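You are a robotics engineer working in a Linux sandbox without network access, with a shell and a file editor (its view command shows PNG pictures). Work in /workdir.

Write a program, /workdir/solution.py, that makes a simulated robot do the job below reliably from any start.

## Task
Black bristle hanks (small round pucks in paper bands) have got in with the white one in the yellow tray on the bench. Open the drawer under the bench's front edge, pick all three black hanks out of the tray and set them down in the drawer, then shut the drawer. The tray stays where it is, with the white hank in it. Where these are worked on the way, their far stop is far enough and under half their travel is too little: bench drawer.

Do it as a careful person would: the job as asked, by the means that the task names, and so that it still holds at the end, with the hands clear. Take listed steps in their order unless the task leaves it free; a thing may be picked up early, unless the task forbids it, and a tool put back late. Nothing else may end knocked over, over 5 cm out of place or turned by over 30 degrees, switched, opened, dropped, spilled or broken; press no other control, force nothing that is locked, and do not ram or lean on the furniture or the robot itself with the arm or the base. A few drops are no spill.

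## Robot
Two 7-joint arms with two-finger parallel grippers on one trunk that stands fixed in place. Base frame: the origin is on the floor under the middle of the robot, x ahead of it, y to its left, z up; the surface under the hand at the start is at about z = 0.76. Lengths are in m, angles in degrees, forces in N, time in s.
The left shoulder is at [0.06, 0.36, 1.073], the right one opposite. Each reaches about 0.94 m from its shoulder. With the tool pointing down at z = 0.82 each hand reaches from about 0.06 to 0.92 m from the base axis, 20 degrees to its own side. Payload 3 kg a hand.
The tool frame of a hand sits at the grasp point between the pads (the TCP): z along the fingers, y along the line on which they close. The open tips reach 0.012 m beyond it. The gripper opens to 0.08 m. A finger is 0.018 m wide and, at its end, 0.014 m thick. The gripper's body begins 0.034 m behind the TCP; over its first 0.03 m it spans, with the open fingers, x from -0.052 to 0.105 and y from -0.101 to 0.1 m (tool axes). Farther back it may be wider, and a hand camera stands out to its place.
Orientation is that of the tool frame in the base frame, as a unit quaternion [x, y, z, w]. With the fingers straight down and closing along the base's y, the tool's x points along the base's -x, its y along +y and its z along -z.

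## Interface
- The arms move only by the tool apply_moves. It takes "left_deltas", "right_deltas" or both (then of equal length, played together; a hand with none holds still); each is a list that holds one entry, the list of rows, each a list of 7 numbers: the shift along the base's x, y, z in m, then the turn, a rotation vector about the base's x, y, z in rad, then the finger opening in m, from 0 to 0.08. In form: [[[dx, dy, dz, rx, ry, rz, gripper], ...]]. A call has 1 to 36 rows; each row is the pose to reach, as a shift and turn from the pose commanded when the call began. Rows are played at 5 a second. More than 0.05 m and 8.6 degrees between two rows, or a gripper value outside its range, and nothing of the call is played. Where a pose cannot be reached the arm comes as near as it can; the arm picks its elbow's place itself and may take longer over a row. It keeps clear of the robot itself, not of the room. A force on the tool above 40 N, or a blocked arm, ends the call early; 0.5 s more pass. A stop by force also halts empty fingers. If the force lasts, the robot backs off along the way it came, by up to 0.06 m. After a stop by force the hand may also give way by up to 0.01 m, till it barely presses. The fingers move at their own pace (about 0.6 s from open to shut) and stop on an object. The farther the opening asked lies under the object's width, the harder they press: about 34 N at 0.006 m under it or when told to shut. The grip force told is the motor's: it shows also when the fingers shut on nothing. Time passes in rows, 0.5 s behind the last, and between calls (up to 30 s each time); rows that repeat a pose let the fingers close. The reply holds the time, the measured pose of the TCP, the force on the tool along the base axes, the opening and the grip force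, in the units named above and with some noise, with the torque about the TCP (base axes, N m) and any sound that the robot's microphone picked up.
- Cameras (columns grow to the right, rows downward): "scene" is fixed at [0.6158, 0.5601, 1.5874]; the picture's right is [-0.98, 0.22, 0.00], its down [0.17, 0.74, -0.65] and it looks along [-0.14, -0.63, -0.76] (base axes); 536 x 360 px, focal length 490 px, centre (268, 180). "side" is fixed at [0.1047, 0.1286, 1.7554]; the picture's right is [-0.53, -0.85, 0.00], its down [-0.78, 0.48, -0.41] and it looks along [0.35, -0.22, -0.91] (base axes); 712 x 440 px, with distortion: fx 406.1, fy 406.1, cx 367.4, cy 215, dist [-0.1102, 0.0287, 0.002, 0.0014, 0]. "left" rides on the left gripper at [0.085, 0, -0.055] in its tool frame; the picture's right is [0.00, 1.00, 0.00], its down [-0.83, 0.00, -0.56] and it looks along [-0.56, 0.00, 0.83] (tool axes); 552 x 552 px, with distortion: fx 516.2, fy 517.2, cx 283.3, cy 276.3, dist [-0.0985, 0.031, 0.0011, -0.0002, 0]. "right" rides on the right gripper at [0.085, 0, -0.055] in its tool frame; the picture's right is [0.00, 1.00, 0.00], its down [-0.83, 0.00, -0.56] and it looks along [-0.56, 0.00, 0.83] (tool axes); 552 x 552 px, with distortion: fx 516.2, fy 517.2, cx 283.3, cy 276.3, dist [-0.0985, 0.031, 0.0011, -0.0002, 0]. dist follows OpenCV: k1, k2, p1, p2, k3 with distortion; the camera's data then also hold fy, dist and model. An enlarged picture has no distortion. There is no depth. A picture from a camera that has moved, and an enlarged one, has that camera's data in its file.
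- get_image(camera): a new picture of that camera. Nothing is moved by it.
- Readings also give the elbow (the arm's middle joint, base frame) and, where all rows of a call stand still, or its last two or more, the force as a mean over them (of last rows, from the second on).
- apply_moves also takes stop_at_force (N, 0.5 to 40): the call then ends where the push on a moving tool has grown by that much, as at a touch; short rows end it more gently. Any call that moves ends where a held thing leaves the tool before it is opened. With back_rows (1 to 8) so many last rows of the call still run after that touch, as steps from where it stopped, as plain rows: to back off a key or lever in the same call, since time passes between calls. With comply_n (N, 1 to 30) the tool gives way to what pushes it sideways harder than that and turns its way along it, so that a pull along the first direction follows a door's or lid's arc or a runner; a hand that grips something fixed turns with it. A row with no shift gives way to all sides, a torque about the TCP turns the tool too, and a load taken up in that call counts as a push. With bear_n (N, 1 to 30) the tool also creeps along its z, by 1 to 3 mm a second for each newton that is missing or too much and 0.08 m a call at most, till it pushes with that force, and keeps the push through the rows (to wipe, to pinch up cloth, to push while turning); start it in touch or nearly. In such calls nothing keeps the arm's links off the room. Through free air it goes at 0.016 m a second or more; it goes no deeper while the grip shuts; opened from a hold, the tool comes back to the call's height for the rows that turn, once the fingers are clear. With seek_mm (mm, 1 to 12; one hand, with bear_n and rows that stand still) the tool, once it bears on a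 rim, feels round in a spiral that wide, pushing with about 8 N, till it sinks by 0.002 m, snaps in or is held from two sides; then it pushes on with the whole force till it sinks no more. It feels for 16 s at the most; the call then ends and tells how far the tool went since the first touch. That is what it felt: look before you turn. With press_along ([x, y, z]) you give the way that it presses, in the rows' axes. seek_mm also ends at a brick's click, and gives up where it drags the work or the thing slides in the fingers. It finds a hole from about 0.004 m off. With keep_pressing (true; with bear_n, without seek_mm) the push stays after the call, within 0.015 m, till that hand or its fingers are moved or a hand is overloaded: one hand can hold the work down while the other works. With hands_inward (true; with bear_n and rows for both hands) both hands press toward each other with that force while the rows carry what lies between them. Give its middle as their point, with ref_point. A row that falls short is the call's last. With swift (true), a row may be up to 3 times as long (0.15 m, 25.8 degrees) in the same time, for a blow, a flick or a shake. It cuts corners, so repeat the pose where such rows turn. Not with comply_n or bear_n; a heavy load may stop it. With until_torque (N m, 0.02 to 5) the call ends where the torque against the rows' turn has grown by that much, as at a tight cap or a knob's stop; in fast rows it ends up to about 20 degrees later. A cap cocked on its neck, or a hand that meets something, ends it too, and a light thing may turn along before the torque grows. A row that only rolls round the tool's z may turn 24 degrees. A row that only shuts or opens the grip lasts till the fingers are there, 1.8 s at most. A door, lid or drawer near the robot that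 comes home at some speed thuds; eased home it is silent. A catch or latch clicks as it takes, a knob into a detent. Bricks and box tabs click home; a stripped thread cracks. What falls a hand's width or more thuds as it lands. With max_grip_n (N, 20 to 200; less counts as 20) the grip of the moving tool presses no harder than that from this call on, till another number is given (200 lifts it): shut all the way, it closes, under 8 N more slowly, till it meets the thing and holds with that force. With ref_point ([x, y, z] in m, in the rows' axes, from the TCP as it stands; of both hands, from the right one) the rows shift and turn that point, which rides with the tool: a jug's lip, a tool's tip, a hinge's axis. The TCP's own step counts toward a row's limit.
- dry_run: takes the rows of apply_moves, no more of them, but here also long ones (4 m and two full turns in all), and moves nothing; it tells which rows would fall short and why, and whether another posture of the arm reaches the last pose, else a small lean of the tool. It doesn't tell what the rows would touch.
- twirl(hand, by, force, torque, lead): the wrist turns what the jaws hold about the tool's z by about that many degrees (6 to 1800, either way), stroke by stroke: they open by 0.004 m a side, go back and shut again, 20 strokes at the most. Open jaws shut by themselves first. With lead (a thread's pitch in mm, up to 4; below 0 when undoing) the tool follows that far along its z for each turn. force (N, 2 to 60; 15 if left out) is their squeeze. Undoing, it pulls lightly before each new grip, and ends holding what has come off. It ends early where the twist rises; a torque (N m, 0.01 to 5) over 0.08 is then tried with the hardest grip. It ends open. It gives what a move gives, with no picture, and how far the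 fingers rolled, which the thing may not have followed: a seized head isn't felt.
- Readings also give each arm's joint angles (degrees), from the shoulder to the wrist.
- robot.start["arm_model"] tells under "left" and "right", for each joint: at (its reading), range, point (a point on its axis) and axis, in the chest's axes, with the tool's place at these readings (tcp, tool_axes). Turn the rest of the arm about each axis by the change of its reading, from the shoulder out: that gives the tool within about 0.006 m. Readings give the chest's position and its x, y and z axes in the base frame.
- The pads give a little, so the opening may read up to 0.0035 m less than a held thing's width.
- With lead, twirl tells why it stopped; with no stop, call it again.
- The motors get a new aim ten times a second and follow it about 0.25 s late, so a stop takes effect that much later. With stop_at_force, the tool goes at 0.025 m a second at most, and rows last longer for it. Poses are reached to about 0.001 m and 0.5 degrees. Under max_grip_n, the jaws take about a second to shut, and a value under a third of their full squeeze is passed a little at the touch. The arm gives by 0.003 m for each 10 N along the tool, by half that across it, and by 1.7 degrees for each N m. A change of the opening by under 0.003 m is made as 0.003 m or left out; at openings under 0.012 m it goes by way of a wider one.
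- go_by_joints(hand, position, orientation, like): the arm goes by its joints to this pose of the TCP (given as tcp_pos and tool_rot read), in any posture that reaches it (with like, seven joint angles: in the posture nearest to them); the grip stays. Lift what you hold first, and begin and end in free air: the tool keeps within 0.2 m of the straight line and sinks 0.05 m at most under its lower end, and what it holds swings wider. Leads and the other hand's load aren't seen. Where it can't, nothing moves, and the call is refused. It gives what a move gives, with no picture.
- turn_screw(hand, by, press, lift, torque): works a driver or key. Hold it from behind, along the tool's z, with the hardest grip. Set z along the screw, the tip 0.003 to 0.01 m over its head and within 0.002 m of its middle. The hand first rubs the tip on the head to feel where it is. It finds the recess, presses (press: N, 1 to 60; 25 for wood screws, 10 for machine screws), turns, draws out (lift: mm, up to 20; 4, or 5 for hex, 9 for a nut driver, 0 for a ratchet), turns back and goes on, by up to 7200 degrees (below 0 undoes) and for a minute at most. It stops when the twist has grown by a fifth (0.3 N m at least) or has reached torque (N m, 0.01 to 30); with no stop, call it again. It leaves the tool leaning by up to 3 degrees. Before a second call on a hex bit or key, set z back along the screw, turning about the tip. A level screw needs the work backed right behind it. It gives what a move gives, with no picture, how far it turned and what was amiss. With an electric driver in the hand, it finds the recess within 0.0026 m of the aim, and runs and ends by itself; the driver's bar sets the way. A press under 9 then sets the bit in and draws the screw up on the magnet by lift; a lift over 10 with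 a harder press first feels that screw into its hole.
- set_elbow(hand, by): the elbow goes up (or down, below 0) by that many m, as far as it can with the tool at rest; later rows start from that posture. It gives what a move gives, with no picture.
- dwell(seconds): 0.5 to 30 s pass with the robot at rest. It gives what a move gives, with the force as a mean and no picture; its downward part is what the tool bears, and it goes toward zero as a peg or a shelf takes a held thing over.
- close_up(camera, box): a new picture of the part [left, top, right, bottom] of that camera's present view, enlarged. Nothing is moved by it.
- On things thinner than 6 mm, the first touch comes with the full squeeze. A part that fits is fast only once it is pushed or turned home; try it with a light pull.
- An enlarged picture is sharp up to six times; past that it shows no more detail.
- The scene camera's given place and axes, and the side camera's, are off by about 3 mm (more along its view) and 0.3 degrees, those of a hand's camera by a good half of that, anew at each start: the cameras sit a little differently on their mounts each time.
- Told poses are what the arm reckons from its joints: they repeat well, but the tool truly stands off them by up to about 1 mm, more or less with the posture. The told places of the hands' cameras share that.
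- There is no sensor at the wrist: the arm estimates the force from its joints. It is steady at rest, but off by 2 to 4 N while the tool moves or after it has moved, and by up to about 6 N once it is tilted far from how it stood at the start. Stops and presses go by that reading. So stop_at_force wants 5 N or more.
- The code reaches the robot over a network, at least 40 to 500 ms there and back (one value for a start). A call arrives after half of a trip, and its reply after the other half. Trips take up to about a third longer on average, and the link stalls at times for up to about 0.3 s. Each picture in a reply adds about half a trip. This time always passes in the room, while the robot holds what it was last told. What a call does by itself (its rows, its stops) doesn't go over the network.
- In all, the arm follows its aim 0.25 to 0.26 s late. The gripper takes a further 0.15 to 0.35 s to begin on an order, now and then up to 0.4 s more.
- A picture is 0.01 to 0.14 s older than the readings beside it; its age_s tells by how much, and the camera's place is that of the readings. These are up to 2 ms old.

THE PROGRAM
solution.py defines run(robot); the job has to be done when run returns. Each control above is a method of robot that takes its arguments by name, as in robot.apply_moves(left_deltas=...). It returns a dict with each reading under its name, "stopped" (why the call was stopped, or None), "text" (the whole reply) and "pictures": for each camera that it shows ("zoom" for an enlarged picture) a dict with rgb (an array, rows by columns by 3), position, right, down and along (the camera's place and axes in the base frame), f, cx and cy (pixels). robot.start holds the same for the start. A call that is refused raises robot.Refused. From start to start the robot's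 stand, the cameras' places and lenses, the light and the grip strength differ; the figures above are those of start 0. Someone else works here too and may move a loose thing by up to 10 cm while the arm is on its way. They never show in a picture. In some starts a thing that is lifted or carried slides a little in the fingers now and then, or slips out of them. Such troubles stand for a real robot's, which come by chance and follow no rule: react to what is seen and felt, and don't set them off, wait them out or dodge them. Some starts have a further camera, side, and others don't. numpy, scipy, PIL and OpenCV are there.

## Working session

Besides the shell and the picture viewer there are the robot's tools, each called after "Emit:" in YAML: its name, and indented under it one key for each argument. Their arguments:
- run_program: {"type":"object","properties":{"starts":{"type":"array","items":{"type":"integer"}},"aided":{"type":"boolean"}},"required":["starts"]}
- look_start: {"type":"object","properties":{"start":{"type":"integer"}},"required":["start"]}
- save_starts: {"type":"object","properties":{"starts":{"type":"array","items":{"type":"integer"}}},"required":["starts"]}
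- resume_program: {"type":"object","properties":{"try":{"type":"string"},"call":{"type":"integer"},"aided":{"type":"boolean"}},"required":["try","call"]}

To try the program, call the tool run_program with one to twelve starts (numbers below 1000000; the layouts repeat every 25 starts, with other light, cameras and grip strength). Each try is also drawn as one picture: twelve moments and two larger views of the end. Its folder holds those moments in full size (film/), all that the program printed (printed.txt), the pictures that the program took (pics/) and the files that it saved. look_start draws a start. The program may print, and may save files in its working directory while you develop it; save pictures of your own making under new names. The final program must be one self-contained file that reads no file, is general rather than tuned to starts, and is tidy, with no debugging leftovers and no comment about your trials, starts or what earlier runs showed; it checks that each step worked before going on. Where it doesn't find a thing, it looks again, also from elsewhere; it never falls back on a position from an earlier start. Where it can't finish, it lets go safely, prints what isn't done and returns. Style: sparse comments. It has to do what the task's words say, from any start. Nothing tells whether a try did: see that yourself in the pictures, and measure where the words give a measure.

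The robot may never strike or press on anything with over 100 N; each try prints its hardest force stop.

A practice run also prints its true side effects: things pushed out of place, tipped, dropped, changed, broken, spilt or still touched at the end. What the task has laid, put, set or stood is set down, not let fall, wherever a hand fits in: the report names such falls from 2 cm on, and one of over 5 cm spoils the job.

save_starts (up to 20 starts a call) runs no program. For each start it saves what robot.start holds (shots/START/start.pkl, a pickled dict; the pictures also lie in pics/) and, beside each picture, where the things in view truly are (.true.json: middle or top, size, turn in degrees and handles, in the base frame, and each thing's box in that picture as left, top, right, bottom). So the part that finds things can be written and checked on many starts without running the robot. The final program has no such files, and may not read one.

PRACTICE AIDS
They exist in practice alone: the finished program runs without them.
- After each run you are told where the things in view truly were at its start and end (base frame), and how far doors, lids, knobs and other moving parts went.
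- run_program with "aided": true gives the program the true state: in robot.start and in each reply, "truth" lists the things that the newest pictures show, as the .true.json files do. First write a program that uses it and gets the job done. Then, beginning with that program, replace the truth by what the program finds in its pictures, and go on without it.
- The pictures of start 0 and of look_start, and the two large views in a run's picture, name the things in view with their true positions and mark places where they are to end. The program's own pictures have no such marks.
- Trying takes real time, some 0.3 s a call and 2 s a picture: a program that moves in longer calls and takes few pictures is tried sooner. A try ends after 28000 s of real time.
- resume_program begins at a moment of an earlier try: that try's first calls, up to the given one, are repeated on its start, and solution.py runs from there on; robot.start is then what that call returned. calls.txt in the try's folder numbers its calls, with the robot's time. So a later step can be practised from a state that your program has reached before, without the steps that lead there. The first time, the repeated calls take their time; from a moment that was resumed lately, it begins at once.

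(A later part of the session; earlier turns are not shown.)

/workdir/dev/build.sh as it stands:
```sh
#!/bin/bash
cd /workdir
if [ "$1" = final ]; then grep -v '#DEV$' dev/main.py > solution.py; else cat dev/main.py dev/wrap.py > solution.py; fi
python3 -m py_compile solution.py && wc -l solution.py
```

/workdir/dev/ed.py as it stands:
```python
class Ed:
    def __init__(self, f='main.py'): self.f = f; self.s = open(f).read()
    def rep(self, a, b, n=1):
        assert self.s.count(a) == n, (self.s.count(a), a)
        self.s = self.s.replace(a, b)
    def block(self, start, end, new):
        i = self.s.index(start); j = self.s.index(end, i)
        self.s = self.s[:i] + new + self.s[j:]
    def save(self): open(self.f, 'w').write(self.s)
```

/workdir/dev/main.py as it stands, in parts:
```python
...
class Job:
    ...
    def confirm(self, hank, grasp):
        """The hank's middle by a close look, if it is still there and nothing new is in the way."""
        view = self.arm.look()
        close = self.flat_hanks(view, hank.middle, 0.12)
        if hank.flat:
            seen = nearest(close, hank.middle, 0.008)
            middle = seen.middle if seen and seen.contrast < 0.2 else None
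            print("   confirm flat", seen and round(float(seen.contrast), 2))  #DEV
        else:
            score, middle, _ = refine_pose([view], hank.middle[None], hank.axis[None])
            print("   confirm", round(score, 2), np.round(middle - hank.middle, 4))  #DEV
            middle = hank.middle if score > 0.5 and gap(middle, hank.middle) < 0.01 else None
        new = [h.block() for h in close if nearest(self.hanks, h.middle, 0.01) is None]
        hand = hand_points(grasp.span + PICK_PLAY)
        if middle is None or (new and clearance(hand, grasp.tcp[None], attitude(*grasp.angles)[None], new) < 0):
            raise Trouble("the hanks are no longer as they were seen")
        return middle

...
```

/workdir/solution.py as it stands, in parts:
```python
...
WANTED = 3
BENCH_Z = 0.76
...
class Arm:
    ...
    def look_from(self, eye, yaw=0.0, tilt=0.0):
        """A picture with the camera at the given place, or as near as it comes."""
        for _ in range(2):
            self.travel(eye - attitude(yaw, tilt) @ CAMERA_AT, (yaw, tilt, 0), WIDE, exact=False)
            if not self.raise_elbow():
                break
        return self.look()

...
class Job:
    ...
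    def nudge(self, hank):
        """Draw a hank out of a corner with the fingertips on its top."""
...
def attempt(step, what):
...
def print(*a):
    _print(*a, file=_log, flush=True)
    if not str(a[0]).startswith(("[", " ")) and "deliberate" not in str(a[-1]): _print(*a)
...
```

View /workdir/runs/020_start59/film.png

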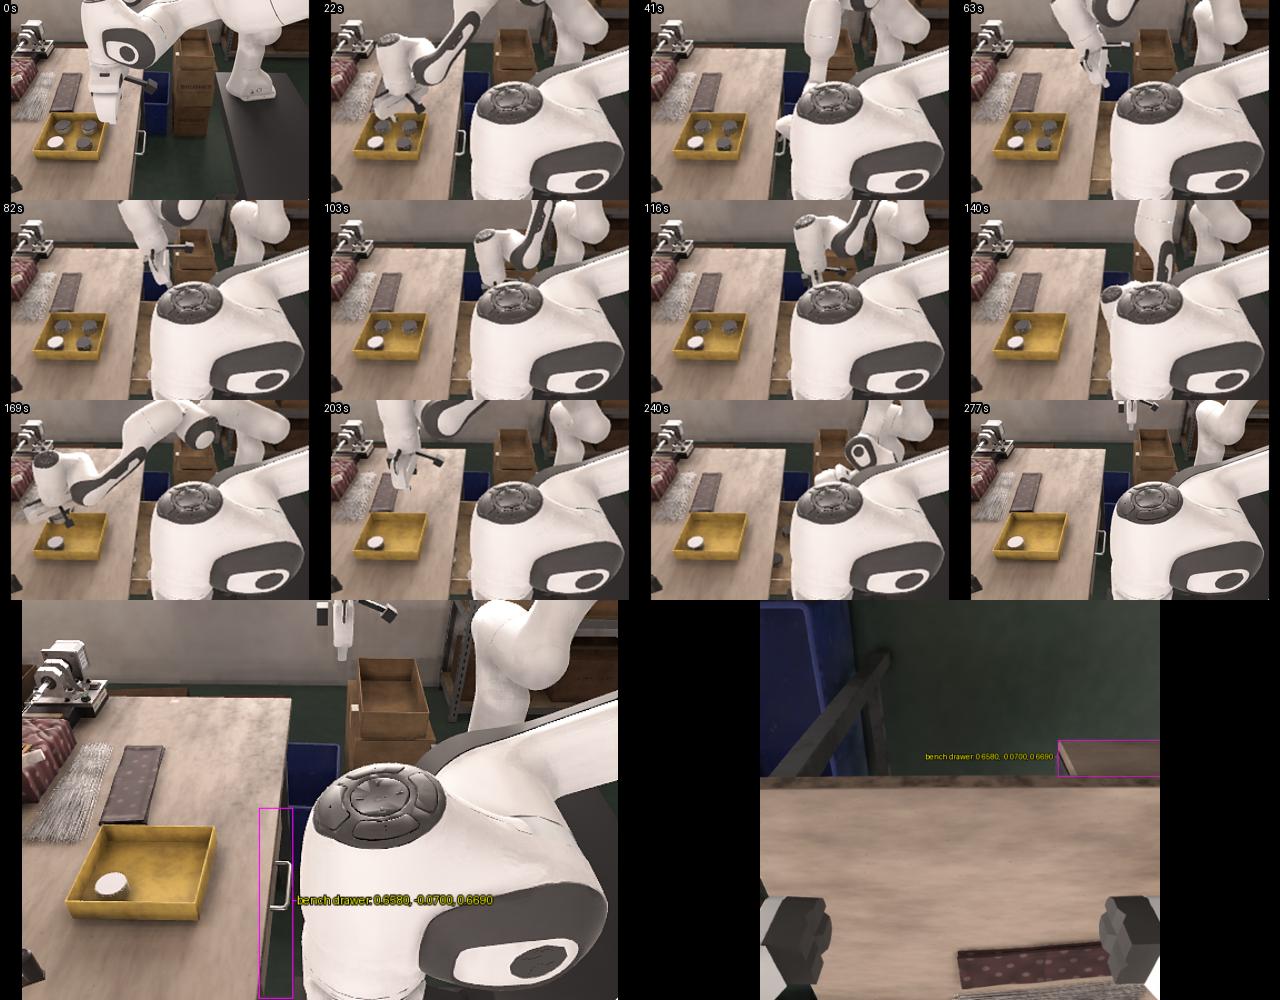

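```bash
cd /workdir/dev; sed -i 's/seen.contrast < 0.2 else/seen.contrast < 0.08 else/' main.py; ./build.sh final; cd ..; sed -n '/^# -* planning/,$p' solution.py; awk 'length>120{print FILENAME": "FNR}' solution.py; python3 -m pyflakes solution.py 2>&1 | head
```

```text
1116 solution.py
# ---------------------------------------------------------------- planning

@dataclass
class Grasp:
    """A hank between fingers that are `span` apart; `offset` and `axis` are its middle and axis in the tool frame."""
    arm: Arm
    middle: np.ndarray
    yaw: float
    tilt: float
    span: float
    offset: np.ndarray
    axis: np.ndarray
    room: float
    merit: float

    @property
    def angles(self):
        return self.yaw, self.tilt, 0

    @property
    def tcp(self):
        return self.middle - attitude(*self.angles) @ self.offset

    @property
    def sag(self):
        """How far the hank hangs below the TCP."""
        return self.tcp[2] - self.middle[2] + half_height(attitude(*self.angles) @ self.axis)


def likeness(arm, middles, yaws, failed):
    """How many of the failed poses each of these resembles."""
    return sum((np.linalg.norm(middles - pose.middle, axis=-1) < 0.025) * (np.abs(yaws - pose.yaw) < 25)
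               for pose in failed if pose.arm is arm)


def plan_grasp(arm, hank, blocks, failed, by_faces=False):
    """The reachable grasp, across the hank's band or its faces, that keeps the hand farthest from the blocks."""
    yaw, tilt, rise = lattice(arm.yaws(5), np.arange(-MAX_TILT, MAX_TILT + 1, 4), (0.003, 0.006, 0.009)).T
    rots = attitude(yaw, tilt)
    axes = hank.axis @ rots
    if by_faces:
        span, upward, askew, level = HANK_H, 2.5 * UP, np.hypot(axes[:, 0], axes[:, 2]), 0 * tilt
    else:
        span, upward, askew = 2 * HANK_R, hank.axis, np.abs(axes[:, 1])
        level = np.abs((np.degrees(np.arctan2(axes[:, 0], axes[:, 2])) + 45) % 90 - 45)
    tcps = hank.middle + rise[:, None] * upward - PAD_MIDDLE * rots[..., 2]
    keep = arm.reaches(tcps, rots) & (askew < 0.2)
    if not keep.any():
        return None
    room = np.full(len(keep), -1.0)
    room[keep] = clearance(hand_points(span + PICK_PLAY), tcps[keep], rots[keep], blocks)
    merit = (np.minimum(room, 0.008) - 0.25 * rise - 5e-5 * (np.abs(tilt) + level) - 8e-6 * np.abs(yaw)
             - 0.01 * askew - 1e-4 * np.maximum(level - MAX_TILT, 0) - 0.004 * likeness(arm, hank.middle, yaw, failed))
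    k = merit.argmax()
    return Grasp(arm, hank.middle, yaw[k], tilt[k], span, (hank.middle - tcps[k]) @ rots[k], axes[k], room[k], merit[k])


def plan_set_down(grasp, drawer, blocks, failed):
    """The same hold, tilted so that the hank stands firm, at a roomy place that leaves the drawer's middle free."""
    arm, tilts = grasp.arm, np.arange(-MAX_TILT, MAX_TILT + 1.0)
    axes = attitude(0, tilts) @ grasp.axis
    firmest = (np.abs(axes[:, 0] * axes[:, 2]) + 1e-3 * np.abs(tilts)).argmin()
    tilt, height = tilts[firmest], half_height(axes[firmest])
    x, y, yaw = lattice(np.arange(BOX_INSIDE + 0.04, drawer.bare - 0.035, 0.01), np.arange(-0.15, 0.151, 0.015),
                        arm.yaws(15)).T
    spots = drawer.at(z=BOX_FLOOR) + np.c_[x, y, 0 * x] @ heading(drawer.yaw).T
    middles, rots = spots + height * UP, attitude(yaw, tilt)
    tcps = middles - rots @ grasp.offset
    room = np.minimum(clearance(hand_points(grasp.span + RELEASE_PLAY)[::3], tcps, rots, blocks),
                      np.min([block.distance(spots) for block in blocks], 0) - HANK_R - (height - HANK_H / 2))
    usable = (room > 0.003) & arm.reaches(tcps, rots)
    if not usable.any():
        raise Trouble("there is no room for a hank in the drawer")
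    merit = (np.minimum(room, 0.012) + 0.03 * np.abs(y) - 0.02 * x - 2e-5 * np.abs(yaw)
             - 0.006 * likeness(arm, middles, yaw, failed))
    k = (merit + usable).argmax()
    return replace(grasp, middle=middles[k], yaw=yaw[k], tilt=tilt)


def plan_nudge(arm, hank, blocks, tried):
    """Where and how shut fingertips bear on a hemmed-in hank, and the short way they draw it."""
    ways = 0.025 * spokes_about(UP, 24)
    stops = hank.middle + np.multiply.outer((0.4, 1.0), ways)
    room = np.min([block.distance(stops) for block in blocks if block.top > hank.floor + 0.01], 0)
    repeats = sum(unit(ways) @ unit(way) > 0.8 for start, way in tried if gap(start, hank.middle) < 0.015)
    way = ways[(room[1] + 2 * np.minimum(room[0], HANK_R) - 0.02 * repeats).argmax()]
    yaw, tilt, _ = lattice(arm.yaws(15), np.arange(-MAX_TILT, MAX_TILT + 1, 8), (0,)).T
    rots = attitude(yaw, tilt)
    tcps = np.append(hank.middle[:2], hank.peak) - FINGER_TIP * rots[..., 2]
    room = np.min([np.where(arm.reaches(at, rots), clearance(hand_points(0.0), at, rots, blocks), -1)
                   for at in (tcps, tcps + way)], 0)
    k = (np.minimum(room, 0.008) - 1e-4 * np.abs(tilt) - 8e-6 * np.abs(yaw)).argmax()
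    if room[k] < 0.002:
        raise Trouble("no finger gets at the hank")
    return tcps[k], (yaw[k], tilt[k], 0), way


# ---------------------------------------------------------------- the job

class Job:
    def __init__(self, robot):
        self.robot = robot
        self.arms = [Arm(robot, "right"), Arm(robot, "left")]
        self.tray = None
        self.drawer = None
        self.hanks = []
        self.clutter = []
        self.placed = []
        self.failed = []
        self.nudges = []
        self.mishap = None
        self.in_doubt = False

    def use(self, arm):
        if arm is not self.arm:
            self.arm.park()
            self.arm = arm
        if arm.camera_shift is None:
            self.calibrate()

    def survey(self):
        """Find the tray, whole in the picture, and the hanks in and near it."""
        guess = self.tray.centre if self.tray else np.array([0.75, 0.0, BENCH_Z])
        elsewhere = [guess + (dx, dy, 0) for dx, dy in ((-0.1, 0), (-0.1, -0.2), (-0.1, 0.2), (-0.2, 0))]
        for attempt in range(7):
            view = self.arm.look_from(guess + (-0.19, 0, 0.33 + 0.015 * attempt))
            tray, whole = find_tray(view, guess)
            if whole:
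                self.tray = tray
                return self.flat_hanks(view, tray.centre, 0.28)
            if tray is None and not elsewhere:
                break
            guess = tray.centre if tray else elsewhere.pop(0)
        raise Trouble("the yellow tray was not found")

    def floor_under(self, point):
        if point[2] < BENCH_Z - 0.01:
            return self.drawer.floor
        return TRAY_FLOOR if self.tray.holds(point) else BENCH_Z

    def flat_hanks(self, view, spot, half):
        hanks = find_flat_hanks(view, spot, half, self.floor_under(spot))
        for hank in hanks:
            hank.floor = self.floor_under(hank.middle)
            hank.middle = view.at_height(hank.middle + HANK_H / 2 * UP, hank.floor + HANK_H) - HANK_H / 2 * UP
        return hanks

    def calibrate(self):
        """A camera's mount error turns with the hand, so opposite looks at one hank reveal it."""
        arm = self.arm
        arm.camera_shift = np.zeros(2)
        for _ in range(3):
            hank = nearest(self.survey(), arm.shoulder, 1.2)
            if hank is None:
                continue
            looks = []
            for yaw in (40, -140, 40):
                arm.move(hank.middle + 0.085 * UP, (yaw * arm.side, 0, 0), exact=False, speed=0.2)
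                seen = nearest(self.flat_hanks(arm.look(), hank.middle, 0.07), hank.middle, 0.015)
                if seen is None:
                    break
                looks.append((seen.middle[:2], arm.rot[:2, :2]))
            if len(looks) == 3 and gap(looks[0][0], looks[2][0]) < 0.0015:
                (a, rot_a), (b, rot_b), _ = looks
                arm.camera_shift = np.linalg.solve(rot_a - rot_b, b - a)
                return

    def locate_drawer(self):
        """Find the bench's edge and the handle before it, then measure both from right above."""
        for back, aside in ((0.2, 0), (0.3, 0), (0.2, -0.2), (0.2, 0.2), (0.1, 0)):
            guess = self.tray.centre + (-back, aside, 0)
            rough = find_drawer(self.arm.look_from(guess + 0.34 * UP, tilt=-28), guess, 0.15)
            if rough:
                view = self.arm.look_from(rough.at(0.01, 0, 0.31), rough.yaw, -28)
                self.drawer = find_drawer(view, rough.home, 0.08)
                if self.drawer and gap(self.drawer.home, rough.home) < 0.01:
                    return
        raise Trouble("the drawer's handle was not found")

    def see_drawer(self):
        """Measure how far out the drawer is; gives the picture, which shows its inside."""
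        drawer = self.drawer
        for ahead, aside, height in ((0.0, 0.0, 0.42), (-0.04, 0.04, 0.44), (0.04, -0.04, 0.38)):
            eye = drawer.at(min(0.4 * drawer.out + ahead, drawer.bare), aside, height)
            view = self.arm.look_from(eye, drawer.yaw, -24)
            inward = heading(drawer.yaw)[:, 0]
            bar = find_bar(view, drawer.home - 0.125 * inward, drawer.yaw, 0.14)
            if bar is not None and abs((bar - drawer.home) @ heading(drawer.yaw)[:, 1]) < 0.02:
                drawer.out = (drawer.home - bar) @ inward
                return view
        raise Trouble("the drawer's handle is out of sight")

    def slide_by_handle(self, out):
        """Grip the bar slantwise, clear of the bench's edge, and slide the drawer to `out`."""
        arm, drawer = self.arm, self.drawer
        angles = (drawer.yaw - 90 * arm.side, 0, 52 * arm.side)
        axis, inward = attitude(*angles)[:, 2], heading(drawer.yaw)[:, 0]
        hold = drawer.at() - PAD_MIDDLE * axis
        arm.travel(hold - 0.028 * axis + 0.03 * UP, angles, BAR_GAP)
        try:
            arm.move(hold - 0.028 * axis, stop_at_force=12)
            arm.move(hold, stop_at_force=10)
            arm.set_fingers(0.016, max_grip_n=20)
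            if not 0.005 < arm.set_fingers(0.0, comply_n=6) < 0.014:
                raise Trouble("the fingers missed the handle")
            start = arm.tcp
            arm.push(start + (drawer.out - max(out, 0.008)) * inward, stop_at_force=25)
            if out == 0:
                arm.push(arm.tcp + 0.014 * inward, speed=0.003, stop_at_force=10)
            drawer.out -= (arm.tcp - start) @ inward
        finally:
            arm.set_fingers(BAR_GAP)
            arm.push(arm.tcp - 0.028 * axis, speed=0.06)
            arm.rise()

    def slide_by_front(self, out):
        """Slide the drawer with shut fingertips on its front; the bar is too near the robot out here."""
        arm, drawer = self.arm, self.drawer
        pulling, inward = out > drawer.out, heading(drawer.yaw)[:, 0]
        face, side = (BOX_INSIDE, 1) if pulling else (PANEL_OUTSIDE, -1)
        touch = drawer.at(face + side * 0.009, 0, BOX_TOP - 0.008)
        off = side * 0.012 * inward
        arm.travel(touch + off + 0.04 * UP, (drawer.yaw if pulling else drawer.yaw - 180 * arm.side, 0, 0), 0.0)
        try:
            arm.move(touch + off, stop_at_force=10)
            arm.push(touch + (drawer.out - out) * inward, stop_at_force=25)
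            drawer.out -= (arm.tcp - touch) @ inward
            arm.push(arm.tcp + off, speed=0.05)
        finally:
            arm.rise()

    def open_drawer(self):
        for _ in range(5):
            if self.drawer.out > FULL_OUT - 0.025:
                return
            try:
                if self.drawer.out < HALF_OUT - 0.02:
                    self.slide_by_handle(HALF_OUT)
                else:
                    self.slide_by_front(FULL_OUT)
            except Trouble as trouble:
                print("Opening the drawer:", trouble)
            self.see_drawer()
        if self.drawer.out < FULL_OUT - 0.05:
            raise Trouble("the drawer did not open far enough")

    def shut_drawer(self):
        self.see_drawer()
        for _ in range(5):
            try:
                if self.drawer.out > HALF_OUT + 0.008:
                    self.slide_by_front(HALF_OUT - 0.01)
                else:
                    self.slide_by_handle(0)
            except Trouble as trouble:
                print("Shutting the drawer:", trouble)
            self.see_drawer()
            if self.drawer.out < 0.003:
                return
        raise Trouble("the drawer did not shut")

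    @property
    def blacks(self):
        return [hank for hank in self.hanks if hank.black]

    def in_drawer(self, hank):
        return hank.floor == self.drawer.floor

    def stored(self, hank):
        """A hank that has fallen into the drawer is still to be set down properly, unless that keeps failing."""
        set_down = any(gap(hank.middle, self.drawer.at() + spot) < 0.025 for spot in self.placed)
        tries = [pose.middle for pose in self.failed] + [start for start, _ in self.nudges]
        given_up = sum(gap(hank.middle, spot) < 0.04 for spot in tries) > 2
        return self.in_drawer(hank) and (self.mishap is None or set_down or given_up)

    def obstacles(self, but=None):
        blocks = self.drawer.blocks() + [hank.block() for hank in self.hanks if hank is not but]
        if but is None:
            return blocks + self.tray.blocks() + self.clutter
        floor = Block(but.middle, but.floor - 0.005, (0.3, 0.3))
        clutter = [block for block in self.clutter if block.distance(but.middle) > 0.015]
        return blocks + self.tray.blocks(inside=but.floor == TRAY_FLOOR) + clutter + [floor]

    def take_stock(self):
        """Find all hanks; look harder after a mishap, and while a black one is unaccounted for."""
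        drawer = self.drawer
        view = self.see_drawer()
        if drawer.out < FULL_OUT - 0.035:
            self.open_drawer()
            view = self.see_drawer()
        self.clutter = find_clutter(view, drawer)
        self.hanks = [h for h in self.flat_hanks(view, drawer.at(0.17), 0.22) if drawer.holds(h.middle)]
        self.hanks += self.survey()
        spots = [self.tray.centre + (x, y, 0) for x, y in ((0, 0), (-0.15, 0), (-0.15, -0.18), (-0.15, 0.18))]
        spots += [drawer.at(0.16, y, BOX_FLOOR) for y in (-0.09, 0.09)]
        origin = self.tray.centre if self.mishap is None else self.mishap
        for spot in sorted(spots, key=lambda spot: gap(spot, origin)):
            if len(self.blacks) >= WANTED and not self.in_doubt:
                break
            self.inspect(spot)
            self.in_doubt = False

    def inspect(self, spot):
        """Look at a spot from three sides; what that shows of hanks that don't lie flat overrules other sightings."""
        views = self.arm.look_round(spot)
        if not views:
            return
        for hank in find_any_hanks(views, spot, 0.15):
            hank.settle(self.floor_under(hank.middle))
            twin = nearest(self.hanks, hank.middle, 0.008 if hank.flat else 0.025)
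            if twin is None or not hank.flat:
                self.hanks = [h for h in self.hanks if h is not twin] + [hank]

    def choose_grasp(self):
        """The next hank and how to take it: strays first, then the nearest, with the arm at work if that will do."""
        loose = sorted((h for h in self.blacks if not self.stored(h)), key=lambda h: (h.flat, h.middle[0]))
        arms = sorted(self.arms, key=lambda arm: arm is not self.arm)
        cramped = []
        for arm, hank, by_faces in product(arms, loose, (False, True)):
            grasp = plan_grasp(arm, hank, self.obstacles(but=hank), self.failed, by_faces)
            if grasp and grasp.room > 0.003:
                return hank, grasp
            if grasp:
                cramped.append((hank, grasp))
        return max(cramped, key=lambda pair: pair[1].merit + 0.002 * (pair[1].arm is self.arm), default=(None, None))

    def confirm(self, hank, grasp):
        """The hank's middle by a close look, if it is still there and nothing new is in the way."""
        view = self.arm.look()
        close = self.flat_hanks(view, hank.middle, 0.12)
        if hank.flat:
            seen = nearest(close, hank.middle, 0.008)
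            middle = seen.middle if seen and seen.contrast < 0.08 else None
        else:
            score, middle, _ = refine_pose([view], hank.middle[None], hank.axis[None])
            middle = hank.middle if score > 0.5 and gap(middle, hank.middle) < 0.01 else None
        new = [h.block() for h in close if nearest(self.hanks, h.middle, 0.01) is None]
        hand = hand_points(grasp.span + PICK_PLAY)
        if middle is None or (new and clearance(hand, grasp.tcp[None], attitude(*grasp.angles)[None], new) < 0):
            raise Trouble("the hanks are no longer as they were seen")
        return middle

    def pick(self, hank, grasp):
        arm = self.arm
        arm.travel(grasp.tcp + 0.07 * UP, grasp.angles, grasp.span + PICK_PLAY)
        grasp.middle = self.confirm(hank, grasp)
        arm.move(grasp.tcp + 0.045 * UP, grasp.angles)
        arm.move(grasp.tcp, grasp.angles, stop_at_force=9)
        if not -0.009 < arm.set_fingers(0.0, max_grip_n=35) - grasp.span < 0.005:
            raise Trouble("the fingers did not close on a hank")

    def nudge(self, hank):
        """Draw a hank out of a corner with the fingertips on its top."""
        arm = self.arm
        touch, angles, way = plan_nudge(arm, hank, self.obstacles(but=hank), self.nudges)
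        self.nudges.append((hank.middle, way))
        arm.travel(touch + 0.02 * UP, angles, 0.0)
        if not arm.push(touch - 0.008 * UP, stop_at_force=5):
            raise Trouble("the fingertips met no hank")
        arm.push(arm.tcp + way, speed=0.02, bear_n=4, press_along=[0, 0, -1])

    def carry(self, target, angles, **options):
        stopped = self.arm.push(target, angles, **options)
        if not self.arm.holding:
            raise Slip("the hank slipped out of the fingers")
        if stopped or np.linalg.norm(self.arm.tcp - target) > 0.005:
            raise Trouble(stopped or "the hand fell short")

    def set_down(self, grasp, place):
        """Carry the hank over everything to its place, lower it until it bears, and only then let go."""
        arm = self.arm
        height = max(TRAY_RIM, *(hank.peak for hank in self.hanks)) + 0.015 + max(grasp.sag, place.sag)
        self.carry(np.append(arm.tcp[:2], height), None, speed=0.08)
        self.carry(np.append(place.tcp[:2], height), place.angles)
        self.carry(place.tcp + 0.055 * UP, place.angles, speed=0.1)
        self.carry(place.tcp + 0.016 * UP, place.angles, stop_at_force=10)
        if self.mishap is not None:
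            # A fallen hank may be upside down, and then bearing on the floor would push its band off.
            arm.push(place.tcp + 0.003 * UP, place.angles, speed=0.008, stop_at_force=6)
        elif not arm.push(place.tcp - 0.016 * UP, place.angles, speed=0.008, stop_at_force=6):
            raise Trouble("the hank met no floor")
        self.release()

    def release(self):
        self.arm.set_fingers(min(self.arm.width + RELEASE_PLAY, WIDE))
        self.arm.move(self.arm.tcp + 0.035 * UP, speed=0.06)

    def move_hank(self, hank, grasp):
        """One try at one hank; where it can't be set down, it goes back to where it stood."""
        doing = grasp
        try:
            if grasp.room < 0.001:
                return self.nudge(hank)
            place = plan_set_down(grasp, self.drawer, self.obstacles(), self.failed)
            self.pick(hank, grasp)
            doing = place
            self.set_down(grasp, place)
            self.placed.append(place.middle - self.drawer.at())
        except Trouble as trouble:
            print("Moving a hank:", trouble)
            self.mishap, self.in_doubt = self.arm.tcp, True
            if not isinstance(trouble, Slip):
                self.failed.append(doing)
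            if doing is not grasp and self.arm.holding:
                with suppress(Slip):
                    self.set_down(place, grasp)
            elif self.arm.holding:
                self.release()

    def move_hanks(self):
        for _ in range(6 * WANTED):
            self.take_stock()
            hank, grasp = self.choose_grasp()
            if hank is None:
                break
            if grasp.arm is self.arm:
                self.move_hank(hank, grasp)
            else:
                self.use(grasp.arm)
        count = sum(map(self.in_drawer, self.blacks))
        if count < WANTED:
            raise Trouble(f"only {count} of {WANTED} are seen lying in the drawer")
        if not any(hank.floor == TRAY_FLOOR and not hank.black for hank in self.hanks):
            print("The white hank is not seen in the tray.")

    def get_ready(self):
        """Take the arm that is nearer to the black hanks, and find the drawer with it."""
        self.arms[1].park()
        spots = [h.middle for h in self.survey() if h.black] or [self.tray.centre]
        self.use(min(self.arms, key=lambda arm: max(gap(spot, arm.shoulder) for spot in spots)))
        self.locate_drawer()

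    def withdraw(self):
        """Leave nothing in the fingers and the hand clear of everything."""
        if self.arm.holding:
            self.arm.push(self.arm.tcp - 0.2 * UP, stop_at_force=6)
            self.release()
        self.arm.park()


def attempt(step, what):
    try:
        step()
    except Trouble as trouble:
        print(f"Not done: {what}: {trouble}.")
        return False
    return True


def run(robot):
    job = Job(robot)
    if not attempt(job.get_ready, "anything of the job"):
        attempt(job.withdraw, "clearing the hand")
        return
    if not attempt(job.open_drawer, "opening the drawer and moving the black hanks") or \
            not attempt(job.move_hanks, "moving all black hanks into the drawer"):
        attempt(job.withdraw, "clearing the hand")
    attempt(job.shut_drawer, "shutting the drawer")
    attempt(job.withdraw, "clearing the hand")
solution.py: 88
python3.13: No module named pyflakes
```

```bash
cd /workdir/dev; python3 - <<'EOF'
from ed import Ed
e = Ed()
e.rep('''        guess = self.tray.centre if self.tray else np.array([0.75, 0.0, BENCH_Z])
''', '''        guess = self.tray.centre if self.tray else STRAIGHT_AHEAD
''')
e.rep('''UP = np.array([0.0, 0.0, 1.0])
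''', '''UP = np.array([0.0, 0.0, 1.0])
STRAIGHT_AHEAD = np.array([0.75, 0.0, BENCH_Z])
''')
e.rep('''        for attempt in range(7):
            view = self.arm.look_from(guess + (-0.19, 0, 0.33 + 0.015 * attempt))
''', '''        for height in np.linspace(0.33, 0.42, 7):
            view = self.arm.look_from(guess + (-0.19, 0, height))
''')
e.rep('''        return [hank for hank in self.hanks if hank.black]
''', '''        """A black hank on the bare bench belongs to the job only while one is missing."""
        blacks = [hank for hank in self.hanks if hank.black]
        at_hand = [hank for hank in blacks if hank.floor != BENCH_Z]
        return at_hand if len(at_hand) >= WANTED else blacks
''')
e.rep('''    camera = ((0.04, 0.083), (0.06, 0.075), (0.072, 0.066), (0.082, 0.056), (0.093, 0.049), (0.11, 0.06), (0.108, 0.078))
''', '''    camera = ((0.04, 0.083), (0.06, 0.075), (0.072, 0.066), (0.082, 0.056),
              (0.093, 0.049), (0.11, 0.06), (0.108, 0.078))
''')
e.rep('''            if grasp.room < 0.001:
                return self.nudge(hank)
''', '''            if grasp.room < 0.001:
                self.nudge(hank)
                return
''')
e.rep('''    if not attempt(job.open_drawer, "opening the drawer and moving the black hanks") or \\
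            not attempt(job.move_hanks, "moving all black hanks into the drawer"):
        attempt(job.withdraw, "clearing the hand")
''', '''    opened = attempt(job.open_drawer, "opening the drawer and moving the black hanks")
    if not (opened and attempt(job.move_hanks, "moving all black hanks into the drawer")):
        attempt(job.withdraw, "clearing the hand")
''')
e.rep('''"""Carry the hank over everything to its place, lower it until it bears, and only then let go."""''', '''"""Carry the hank over everything to its place, lower it to the floor, and only then let go."""''')
e.save()
EOF
./build.sh final; cd ..; awk 'length>120{print FILENAME": "FNR}' solution.py; sed -n 1,45p solution.py; python3 - <<'EOF'
import ast,re
src=open('/workdir/solution.py').read(); t=ast.parse(src)
names=[n.name for n in ast.walk(t) if isinstance(n,(ast.FunctionDef,ast.ClassDef))]+[x.id for n in t.body if isinstance(n,ast.Assign) for x in ast.walk(n.targets[0]) if isinstance(x,ast.Name)]+[a.name for n in t.body if isinstance(n,ast.ImportFrom) for a in n.names]
print('used once:',[n for n in names if len(re.findall(r'\b'+n+r'\b',src))<2])
print(re.findall(r'.*(?:DEV|open\(|truth|print).*',src))
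EOF
```

```text
1122 solution.py
"""Open the bench drawer, move the black hanks from the yellow tray into it, and shut it."""
from contextlib import suppress
from dataclasses import dataclass, field, replace
from functools import cached_property
from itertools import product

import cv2
import numpy as np
from scipy.spatial.transform import Rotation

WANTED = 3
BENCH_Z = 0.76
TRAVEL_Z = BENCH_Z + 0.13
HANK_R, HANK_TOP_R, HANK_H = 0.0275, 0.026, 0.028
TRAY_FLOOR, TRAY_RIM, TRAY_WALL = BENCH_Z + 0.004, BENCH_Z + 0.045, 0.003

# The drawer's build, measured from the middle of its handle bar.
PANEL_OUTSIDE, BOX_INSIDE, BOX_HALF_WIDTH = 0.033, 0.064, 0.196
PANEL_TOP, BOX_TOP, BOX_FLOOR, BENCH_TOP = 0.049, 0.043, -0.032, 0.08
HALF_OUT, FULL_OUT = 0.13, 0.248

MAX_ROWS = 36
ARM_REACH, WRIST_BACK, WRIST_OUT = 0.719, 0.207, 0.088
ELBOW_UP = [30, 15, 5, 115, 5, 70, 30]
PAD_MIDDLE, FINGER_TIP, MAX_TILT = 0.003, 0.012, 32
CAMERA_AT, CAMERA_ALONG = np.array([0.085, 0.0, -0.055]), np.array([-0.56, 0.0, 0.83])
WIDE, BAR_GAP, PICK_PLAY, RELEASE_PLAY = 0.08, 0.028, 0.011, 0.016
UP = np.array([0.0, 0.0, 1.0])
STRAIGHT_AHEAD = np.array([0.75, 0.0, BENCH_Z])
POINTING_DOWN = np.diag([-1.0, 1.0, -1.0])


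class Trouble(Exception):
    """A step did not work."""


class Slip(Trouble):
    """The carried hank has left the fingers."""


# ---------------------------------------------------------------- geometry

def attitude(yaw, tilt=0.0, lean=0.0):
    """Tool axes: fingers down, leant about the tool's x, tilted camera-down, then yawed."""
    angles = np.stack(np.broadcast_arrays(yaw, np.negative(tilt), lean), -1)
used once: []
['    footprint = True', '        footprint = footprint & (hull > 0)', '    if footprint.sum() < 1000:', '    (x, y), size, angle = cv2.minAreaRect(points[footprint][:, :2].astype(np.float32))', '                print("Opening the drawer:", trouble)', '                print("Shutting the drawer:", trouble)', '            print("Moving a hank:", trouble)', '            print("The white hank is not seen in the tray.")', '        print(f"Not done: {what}: {trouble}.")']
```

```bash
cd /workdir; wc -l solution.py; python -c "import ast;ast.parse(open('solution.py').read())"; sed -n 1,400p solution.py
```

```text
1122 solution.py
"""Open the bench drawer, move the black hanks from the yellow tray into it, and shut it."""
from contextlib import suppress
from dataclasses import dataclass, field, replace
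from functools import cached_property
from itertools import product

import cv2
import numpy as np
from scipy.spatial.transform import Rotation

WANTED = 3
BENCH_Z = 0.76
TRAVEL_Z = BENCH_Z + 0.13
HANK_R, HANK_TOP_R, HANK_H = 0.0275, 0.026, 0.028
TRAY_FLOOR, TRAY_RIM, TRAY_WALL = BENCH_Z + 0.004, BENCH_Z + 0.045, 0.003

# The drawer's build, measured from the middle of its handle bar.
PANEL_OUTSIDE, BOX_INSIDE, BOX_HALF_WIDTH = 0.033, 0.064, 0.196
PANEL_TOP, BOX_TOP, BOX_FLOOR, BENCH_TOP = 0.049, 0.043, -0.032, 0.08
HALF_OUT, FULL_OUT = 0.13, 0.248

MAX_ROWS = 36
ARM_REACH, WRIST_BACK, WRIST_OUT = 0.719, 0.207, 0.088
ELBOW_UP = [30, 15, 5, 115, 5, 70, 30]
PAD_MIDDLE, FINGER_TIP, MAX_TILT = 0.003, 0.012, 32
CAMERA_AT, CAMERA_ALONG = np.array([0.085, 0.0, -0.055]), np.array([-0.56, 0.0, 0.83])
WIDE, BAR_GAP, PICK_PLAY, RELEASE_PLAY = 0.08, 0.028, 0.011, 0.016
UP = np.array([0.0, 0.0, 1.0])
STRAIGHT_AHEAD = np.array([0.75, 0.0, BENCH_Z])
POINTING_DOWN = np.diag([-1.0, 1.0, -1.0])


class Trouble(Exception):
    """A step did not work."""


class Slip(Trouble):
    """The carried hank has left the fingers."""


# ---------------------------------------------------------------- geometry

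def attitude(yaw, tilt=0.0, lean=0.0):
    """Tool axes: fingers down, leant about the tool's x, tilted camera-down, then yawed."""
    angles = np.stack(np.broadcast_arrays(yaw, np.negative(tilt), lean), -1)
    return Rotation.from_euler("ZYX", angles, degrees=True).as_matrix() @ POINTING_DOWN


def heading(yaw):
    return Rotation.from_euler("z", yaw, degrees=True).as_matrix()


def gap(a, b):
    return float(np.linalg.norm(np.subtract(a[:2], b[:2])))


def unit(vectors):
    return vectors / np.linalg.norm(vectors, axis=-1, keepdims=True)


def spokes_about(axes, count):
    """Evenly spread directions at right angles to each of the axes."""
    angles = np.linspace(0, 2 * np.pi, count, endpoint=False)[:, None]
    first = unit(np.cross(axes, (0.8, 0.6, 1e-6)))[..., None, :]
    return np.cos(angles) * first + np.sin(angles) * np.cross(axes[..., None, :], first)


def half_height(axes):
    """How far a hank with this axis reaches below and above its middle."""
    return HANK_H / 2 * np.abs(axes[..., 2]) + HANK_TOP_R * np.hypot(axes[..., 0], axes[..., 1])


def lattice(xs, ys, zs):
    return np.array([(x, y, z) for x in xs for y in ys for z in zs], float)


def finger_points(opening, side):
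    """Points on one finger, in the tool frame."""
    back = np.arange(-0.012, 0.035, 0.003)
    thick = np.interp(back, [-0.012, 0.006, 0.022], [0.0155, 0.017, 0.027])
    wide = np.interp(back, [0.006, 0.022], [0.009, 0.0105])
    return np.vstack([lattice((-w, w), (side * opening / 2, side * (opening / 2 + t)), (-b,))
                      for b, t, w in zip(back, thick, wide)])


def hand_points(opening):
    """Points on the fingers, body, camera and wrist, in the tool frame."""
    across = np.arange(-0.021, 0.022, 0.006)
    camera = ((0.04, 0.083), (0.06, 0.075), (0.072, 0.066), (0.082, 0.056),
              (0.093, 0.049), (0.11, 0.06), (0.108, 0.078))
    return np.vstack([finger_points(opening, -1), finger_points(opening, 1),
                      lattice((-0.02, 0.02), np.arange(-0.102, 0.103, 0.006), (-0.034,)),
                      lattice((-0.02, -0.007, 0.007, 0.02), (-0.102, 0.102), (-0.034, -0.06, -0.09)),
                      lattice((-0.053,), across, (-0.044, -0.065, -0.085)),
                      lattice((-0.045, 0.045), (-0.09, -0.045, 0, 0.045, 0.09), (-0.108,)),
                      *(lattice((x,), across, (-back,)) for x, back in camera)])


@dataclass
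class Block:
    """An upright obstacle: a rectangle, grown by a radius, that reaches up to `top`."""
    centre: np.ndarray
    top: float
    half: tuple = (0.0, 0.0)
    yaw: float = 0.0
    radius: float = 0.0

    def distance(self, points):
        c, s = heading(self.yaw)[:2, 0].tolist()
        x, y = points[..., 0] - float(self.centre[0]), points[..., 1] - float(self.centre[1])
        u, v = np.abs(c * x + s * y) - float(self.half[0]), np.abs(c * y - s * x) - float(self.half[1])
        return beyond(beyond(u, v) - self.radius, points[..., 2] - float(self.top))


def beyond(a, b):
    """Signed distance to the corner region where both a and b are negative."""
    return np.hypot(np.maximum(a, 0), np.maximum(b, 0)) + np.minimum(np.maximum(a, b), 0)


def clearance(shape, tcps, rots, blocks):
    """The least distance between a shape on the tool and the blocks, for each of several poses."""
    points = (tcps[:, None] + shape @ rots.transpose(0, 2, 1)).astype(np.float32)
    return np.min([block.distance(points).min(1) for block in blocks], 0)


@dataclass(eq=False)
class Hank:
    """`floor` is the level under it; `contrast` is its face's brightness against the surroundings."""
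    middle: np.ndarray
    floor: float
    contrast: float
    axis: np.ndarray = field(default_factory=UP.copy)

    @property
    def black(self):
        """Even a white hank looks dim in the drawer's shade."""
        return self.contrast < (-0.08 if self.floor >= BENCH_Z else -0.24)

    @property
    def peak(self):
        return self.middle[2] + half_height(self.axis)

    @property
    def flat(self):
        return self.peak < self.floor + HANK_H + 0.001

    def settle(self, floor):
        """Take up a small error in height or slant by resting the hank on this floor."""
        self.floor = floor
        if self.axis[2] > 0.99:
            self.axis = UP
        if self.middle[2] < floor + half_height(self.axis) + 0.01:
            self.middle[2] = floor + half_height(self.axis)

    def block(self):
        x, y, z = self.axis
        half = (HANK_H / 2 * np.hypot(x, y), HANK_R * (1 - z))
        return Block(self.middle, self.peak, half, np.degrees(np.arctan2(y, x)), HANK_R * z)


@dataclass
class Tray:
    centre: np.ndarray
    half: np.ndarray
    yaw: float

    def holds(self, point):
        return bool(np.all(np.abs((point - self.centre) @ heading(self.yaw))[:2] < self.half))

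    def blocks(self, inside=False):
        """The tray as a whole, or for a hand that works inside it, its walls and the space just beyond them."""
        if not inside:
            return [Block(self.centre, TRAY_RIM, self.half, self.yaw)]
        (x, y), axes, thick = self.half - TRAY_WALL, heading(self.yaw), 0.01
        return [Block(self.centre + side * axes @ offset, TRAY_RIM, half, self.yaw) for side in (-1, 1)
                for offset, half in (((x + thick, 0, 0), (thick, y)), ((0, y + thick, 0), (x, thick)))]


@dataclass
class Drawer:
    home: np.ndarray
    yaw: float
    edge: float
    out: float = 0.0

    def at(self, x=0.0, y=0.0, z=0.0):
        """A point given from the bar's middle, with x into the bench."""
        return self.home + heading(self.yaw) @ (x - self.out, y, z)

    @property
    def floor(self):
        return self.home[2] + BOX_FLOOR

    @property
    def bare(self):
        """How far behind the bar the bench's edge lies."""
        return self.edge + self.out

    def holds(self, point):
        x, y, _ = (point - self.at()) @ heading(self.yaw)
        return BOX_INSIDE < x < self.bare + 0.05 and abs(y) < BOX_HALF_WIDTH

    def blocks(self):
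        z = self.home[2]
        return [Block(self.at(self.bare + 0.3), BENCH_Z, (0.3, 0.6), self.yaw),
                Block(self.at(PANEL_OUTSIDE + 0.008), z + PANEL_TOP, (0.008, 0.23), self.yaw),
                Block(self.at(BOX_INSIDE - 0.012), z + BOX_TOP, (0.012, 0.21), self.yaw),
                *(Block(self.at(0.3, side * (BOX_HALF_WIDTH + 0.012)), z + BOX_TOP, (0.25, 0.012), self.yaw)
                  for side in (-1, 1))]


# ---------------------------------------------------------------- seeing

class View:
    """One picture of a hand's camera, with the fingers masked out."""

    def __init__(self, picture, tcp, rot, opening, shift):
        self.rgb = np.asarray(picture["rgb"], np.float32)
        self.eye = np.array(picture["position"], float) + rot[:, :2] @ shift
        self.axes = np.array([picture[k] for k in ("right", "down", "along")], float)
        self.focal = np.array([picture["f"], picture.get("fy", picture["f"])], float)
        self.centre = np.array([picture["cx"], picture["cy"]], float)
        self.dist = np.array(picture.get("dist", np.zeros(5)), float)
        fingers = np.zeros(self.rgb.shape[:2], np.uint8)
        for side in (-1, 1):
            outline = self.project(tcp + finger_points(opening, side) @ rot.T)
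            cv2.fillConvexPoly(fingers, cv2.convexHull(outline.astype(np.int32)), 1)
        self.clear = 1 - cv2.dilate(fingers, np.ones((45, 45), np.uint8))

    def project(self, points):
        local = (points - self.eye) @ self.axes.T
        depth = np.maximum(local[..., 2], 0.01)
        x, y = local[..., 0] / depth, local[..., 1] / depth
        k1, k2, p1, p2, k3 = self.dist
        r2 = x * x + y * y
        gain = 1 + r2 * (k1 + r2 * (k2 + r2 * k3))
        u = x * gain + 2 * p1 * x * y + p2 * (r2 + 2 * x * x)
        v = y * gain + 2 * p2 * x * y + p1 * (r2 + 2 * y * y)
        return np.clip(np.stack([u, v], -1) * self.focal + self.centre, -9999, 9999)

    def sample(self, points):
        """Colours at a 2-D array of points in space, and which of them are in sight."""
        pixels = self.project(points).astype(np.float32)
        colours = cv2.remap(self.rgb, pixels, None, cv2.INTER_LINEAR, borderMode=cv2.BORDER_REPLICATE)
        return colours, cv2.remap(self.clear, pixels, None, cv2.INTER_NEAREST) > 0

    @cached_property
    def edges(self):
        """The picture's edge field, sharp and blurred."""
        edges = edge_field(tones(self.rgb), self.clear)
        sharp = np.stack([edges.real, edges.imag], -1).astype(np.float32)
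        return sharp, blur(sharp, 3.0)

    def at_height(self, point, z):
        """The point of the same line of sight at another height."""
        return self.eye + (point - self.eye) * (z - self.eye[2]) / (point[2] - self.eye[2])


def patch(centre, half_x, half_y, z, yaw=0.0):
    """A level grid of points 1 mm apart; rows run along its x, columns along its y."""
    x, y = np.meshgrid(np.arange(-half_x, half_x, 0.001), np.arange(-half_y, half_y, 0.001), indexing="ij")
    return np.stack([x, y, np.zeros_like(x)], -1) @ heading(yaw).T + (centre[0], centre[1], z)


def tones(rgb):
    """Brightness, redness and yellowness on a log scale; shade hardly changes the last two."""
    r, g, b = np.moveaxis(np.log(rgb + 12), -1, 0)
    return np.stack([(r + g + b) / 3, 2 * (r - g), r + g - 2 * b], -1)


def blur(image, sigma):
    return cv2.GaussianBlur(image, (0, 0), sigma)


def shrink(mask, size):
    return cv2.erode(mask.astype(np.uint8), np.ones((size, size), np.uint8)) > 0


def robust_fit(terms, values, fit, scales):
    for scale in scales:
        weight = 1 / (1 + ((terms @ fit - values) / scale) ** 2)
        fit = np.linalg.lstsq(terms * weight[:, None], values * weight, rcond=None)[0]
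    return fit


def edge_field(tone, seen):
    """The slope's direction, doubled, as a complex number whose size is near 1 on a clear edge."""
    down, right = (cv2.Sobel(blur(tone, 1.0), cv2.CV_32F, *order, scale=1 / 8) for order in ((0, 1), (1, 0)))
    edges = ((down + 1j * right) ** 2).sum(-1)
    return edges * shrink(seen, 5) / (np.abs(edges) + 0.025 ** 2)


def ring_scores(tone, seen):
    """How much of a hank-sized ring round each point runs along an edge."""
    edges = edge_field(tone, seen)
    x, y = np.mgrid[-32:33, -32:33]
    ring = np.exp(-0.5 * ((np.hypot(x, y) - 1000 * HANK_TOP_R) / 1.2) ** 2)
    ring = ring / ring.sum() * np.exp(2j * np.arctan2(y, x))
    return sum(cv2.filter2D(part(edges).astype(np.float32), -1, part(ring), borderType=cv2.BORDER_CONSTANT)
               for part in (np.real, np.imag))


def ground_tone(rgb):
    return np.percentile(np.log(rgb.max(-1) + 12), 70)


def fit_flat_hank(view, top):
    """The hank whose plain, round, colourless top lies about `top`, if there is one."""
    spokes, radii = spokes_about(UP, 72), np.arange(0.004, 0.06, 0.00025)
    for _ in range(2):
        rgb, seen = view.sample(top + spokes[:, None] * radii[:, None])
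        inner = seen & (radii < 0.018)
        if inner.sum() < 0.6 * len(spokes) * (radii < 0.018).sum():
            return None
        tone = cv2.GaussianBlur(tones(rgb), (5, 1), 1.2)
        face = np.median(tone[inner], 0)
        off = np.linalg.norm(tone - face, axis=-1)
        grain = np.percentile(off[inner], 80)
        outside = (off > max(0.17, 2 * grain)) & (radii > 0.019) & (radii < 0.04)
        first = outside.argmax(1)
        usable = outside.any(1) & seen[np.arange(len(spokes)), first + 4]
        if usable.sum() < 36:
            return None
        terms, reach = np.c_[spokes[usable, :2], np.ones(usable.sum())], radii[first[usable]]
        fit = robust_fit(terms, reach, (0, 0, np.median(reach)), (0.003, 0.002, 0.001, 0.0007, 0.0005))
        top = top + (fit[0], fit[1], 0)
    on_circle = (np.abs(terms @ fit - reach) < 0.0012).sum()
    if on_circle < 36 or grain > 0.15 or abs(face[2]) > 0.55 or not 0.023 < fit[2] < 0.0266:
        return None
    return Hank(top - HANK_H / 2 * UP, top[2] - HANK_H, face[0] - ground_tone(rgb[seen & (radii > 0.031)]))


def find_flat_hanks(view, centre, half, floor):
    """Hanks that lie flat on a surface of the given height, within a square patch."""
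    points = patch(centre, half, half, floor + HANK_H)
    rgb, seen = view.sample(points)
    score = ring_scores(tones(rgb), seen)
    peaks = np.argwhere((score > 0.25) & (score == cv2.dilate(score, np.ones((15, 15), np.uint8))))
    hanks = []
    for i, j in sorted(peaks, key=lambda p: -score[p[0], p[1]])[:30]:
        hank = fit_flat_hank(view, points[i, j])
        if hank and nearest(hanks, hank.middle, 0.03) is None:
            hanks.append(hank)
    return hanks


def outline_scores(views, middles, axes, blurred):
    """For hanks in each of these poses, how well the outline runs along edges, lengthwise and crosswise alike."""
    spokes, total = spokes_about(axes, 24), 0
    for view in views:
        sight = view.eye - middles
        face = (HANK_H / 2 * axes * np.sign((axes * sight).sum(-1, keepdims=True)))[:, None]
        flank = HANK_R * unit(np.cross(axes, sight))[:, None]
        seam = face * np.linspace(-0.6, 0.6, 4)[:, None]
        curves = (face + HANK_TOP_R * spokes, HANK_R * spokes - 0.8 * face, seam - flank, seam + flank)
        pixels = [view.project(middles[:, None] + curve).astype(np.float32) for curve in curves]
        course = unit(np.hstack([np.gradient(p, axis=1) for p in pixels]) + 1e-6) @ (1j, 1)
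        edges = cv2.remap(view.edges[blurred], np.hstack(pixels), None, cv2.INTER_LINEAR) @ (1, -1j)
        fit = -(edges * course ** 2).real
        shown = np.ones(fit.shape)
        shown[:, 24:48] = (spokes * sight[:, None]).sum(-1) > HANK_R
        lengthwise = (course * course[:, -1:].conj()).real ** 2
        total += np.minimum(*(np.average(fit, 1, shown * share) for share in (lengthwise, 1 - lengthwise)))
    return total / len(views)


def refine_pose(views, middles, axes):
    """The best score, middle and axis that ever smaller random steps from these poses arrive at."""
    rng = np.random.default_rng(0)
    for step in (0.004, 0.003, 0.002, 0.0015, 0.001, 0.0007, 0.0004):
        best = np.argsort(-outline_scores(views, middles, axes, step >= 0.002))[:12].repeat(25)
        jitter = rng.normal(0, step, (2, len(best), 3))
        jitter[:, ::25] = 0
        middles, axes = middles[best] + jitter[0], unit(axes[best] + jitter[1] / HANK_R)
    scores = outline_scores(views, middles, axes, False)
    best = scores.argmax()
    return scores[best], middles[best], axes[best] * np.sign(axes[best, 2])


def face_contrast(views, middle, axis):
    """Taken from the view that sees a face most squarely."""
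    view = max(views, key=lambda v: abs(unit(v.eye - middle) @ axis))
    face = middle + HANK_H / 2 * axis * np.sign((view.eye - middle) @ axis)
    rgb, _ = view.sample(np.stack([face + 0.012 * spokes_about(axis, 36), middle + 0.05 * spokes_about(UP, 36)]))
    return np.median(tones(rgb[0])[:, 0]) - ground_tone(rgb[1])


def find_any_hanks(views, spot, half):
    """Hanks in any pose, even on edge or on top of something, over the level of `spot`."""
    rng, count = np.random.default_rng(0), 200000
    axes = unit(rng.normal(size=(count, 3)))
    heights = half_height(axes) + np.maximum(rng.uniform(-0.04, 0.04, count), 0)
    middles = spot + np.c_[rng.uniform(-half, half, (count, 2)), heights]
    scores = np.concatenate([outline_scores(views, middles[k:k + 2000], axes[k:k + 2000], True)
                             for k in range(0, count, 2000)])
    fits = []
    for _ in range(30):
        near = np.linalg.norm(middles - middles[scores.argmax()], axis=1) < 0.015
        fits.append(refine_pose(views, middles[near], axes[near]))
        scores[near] = -1
```

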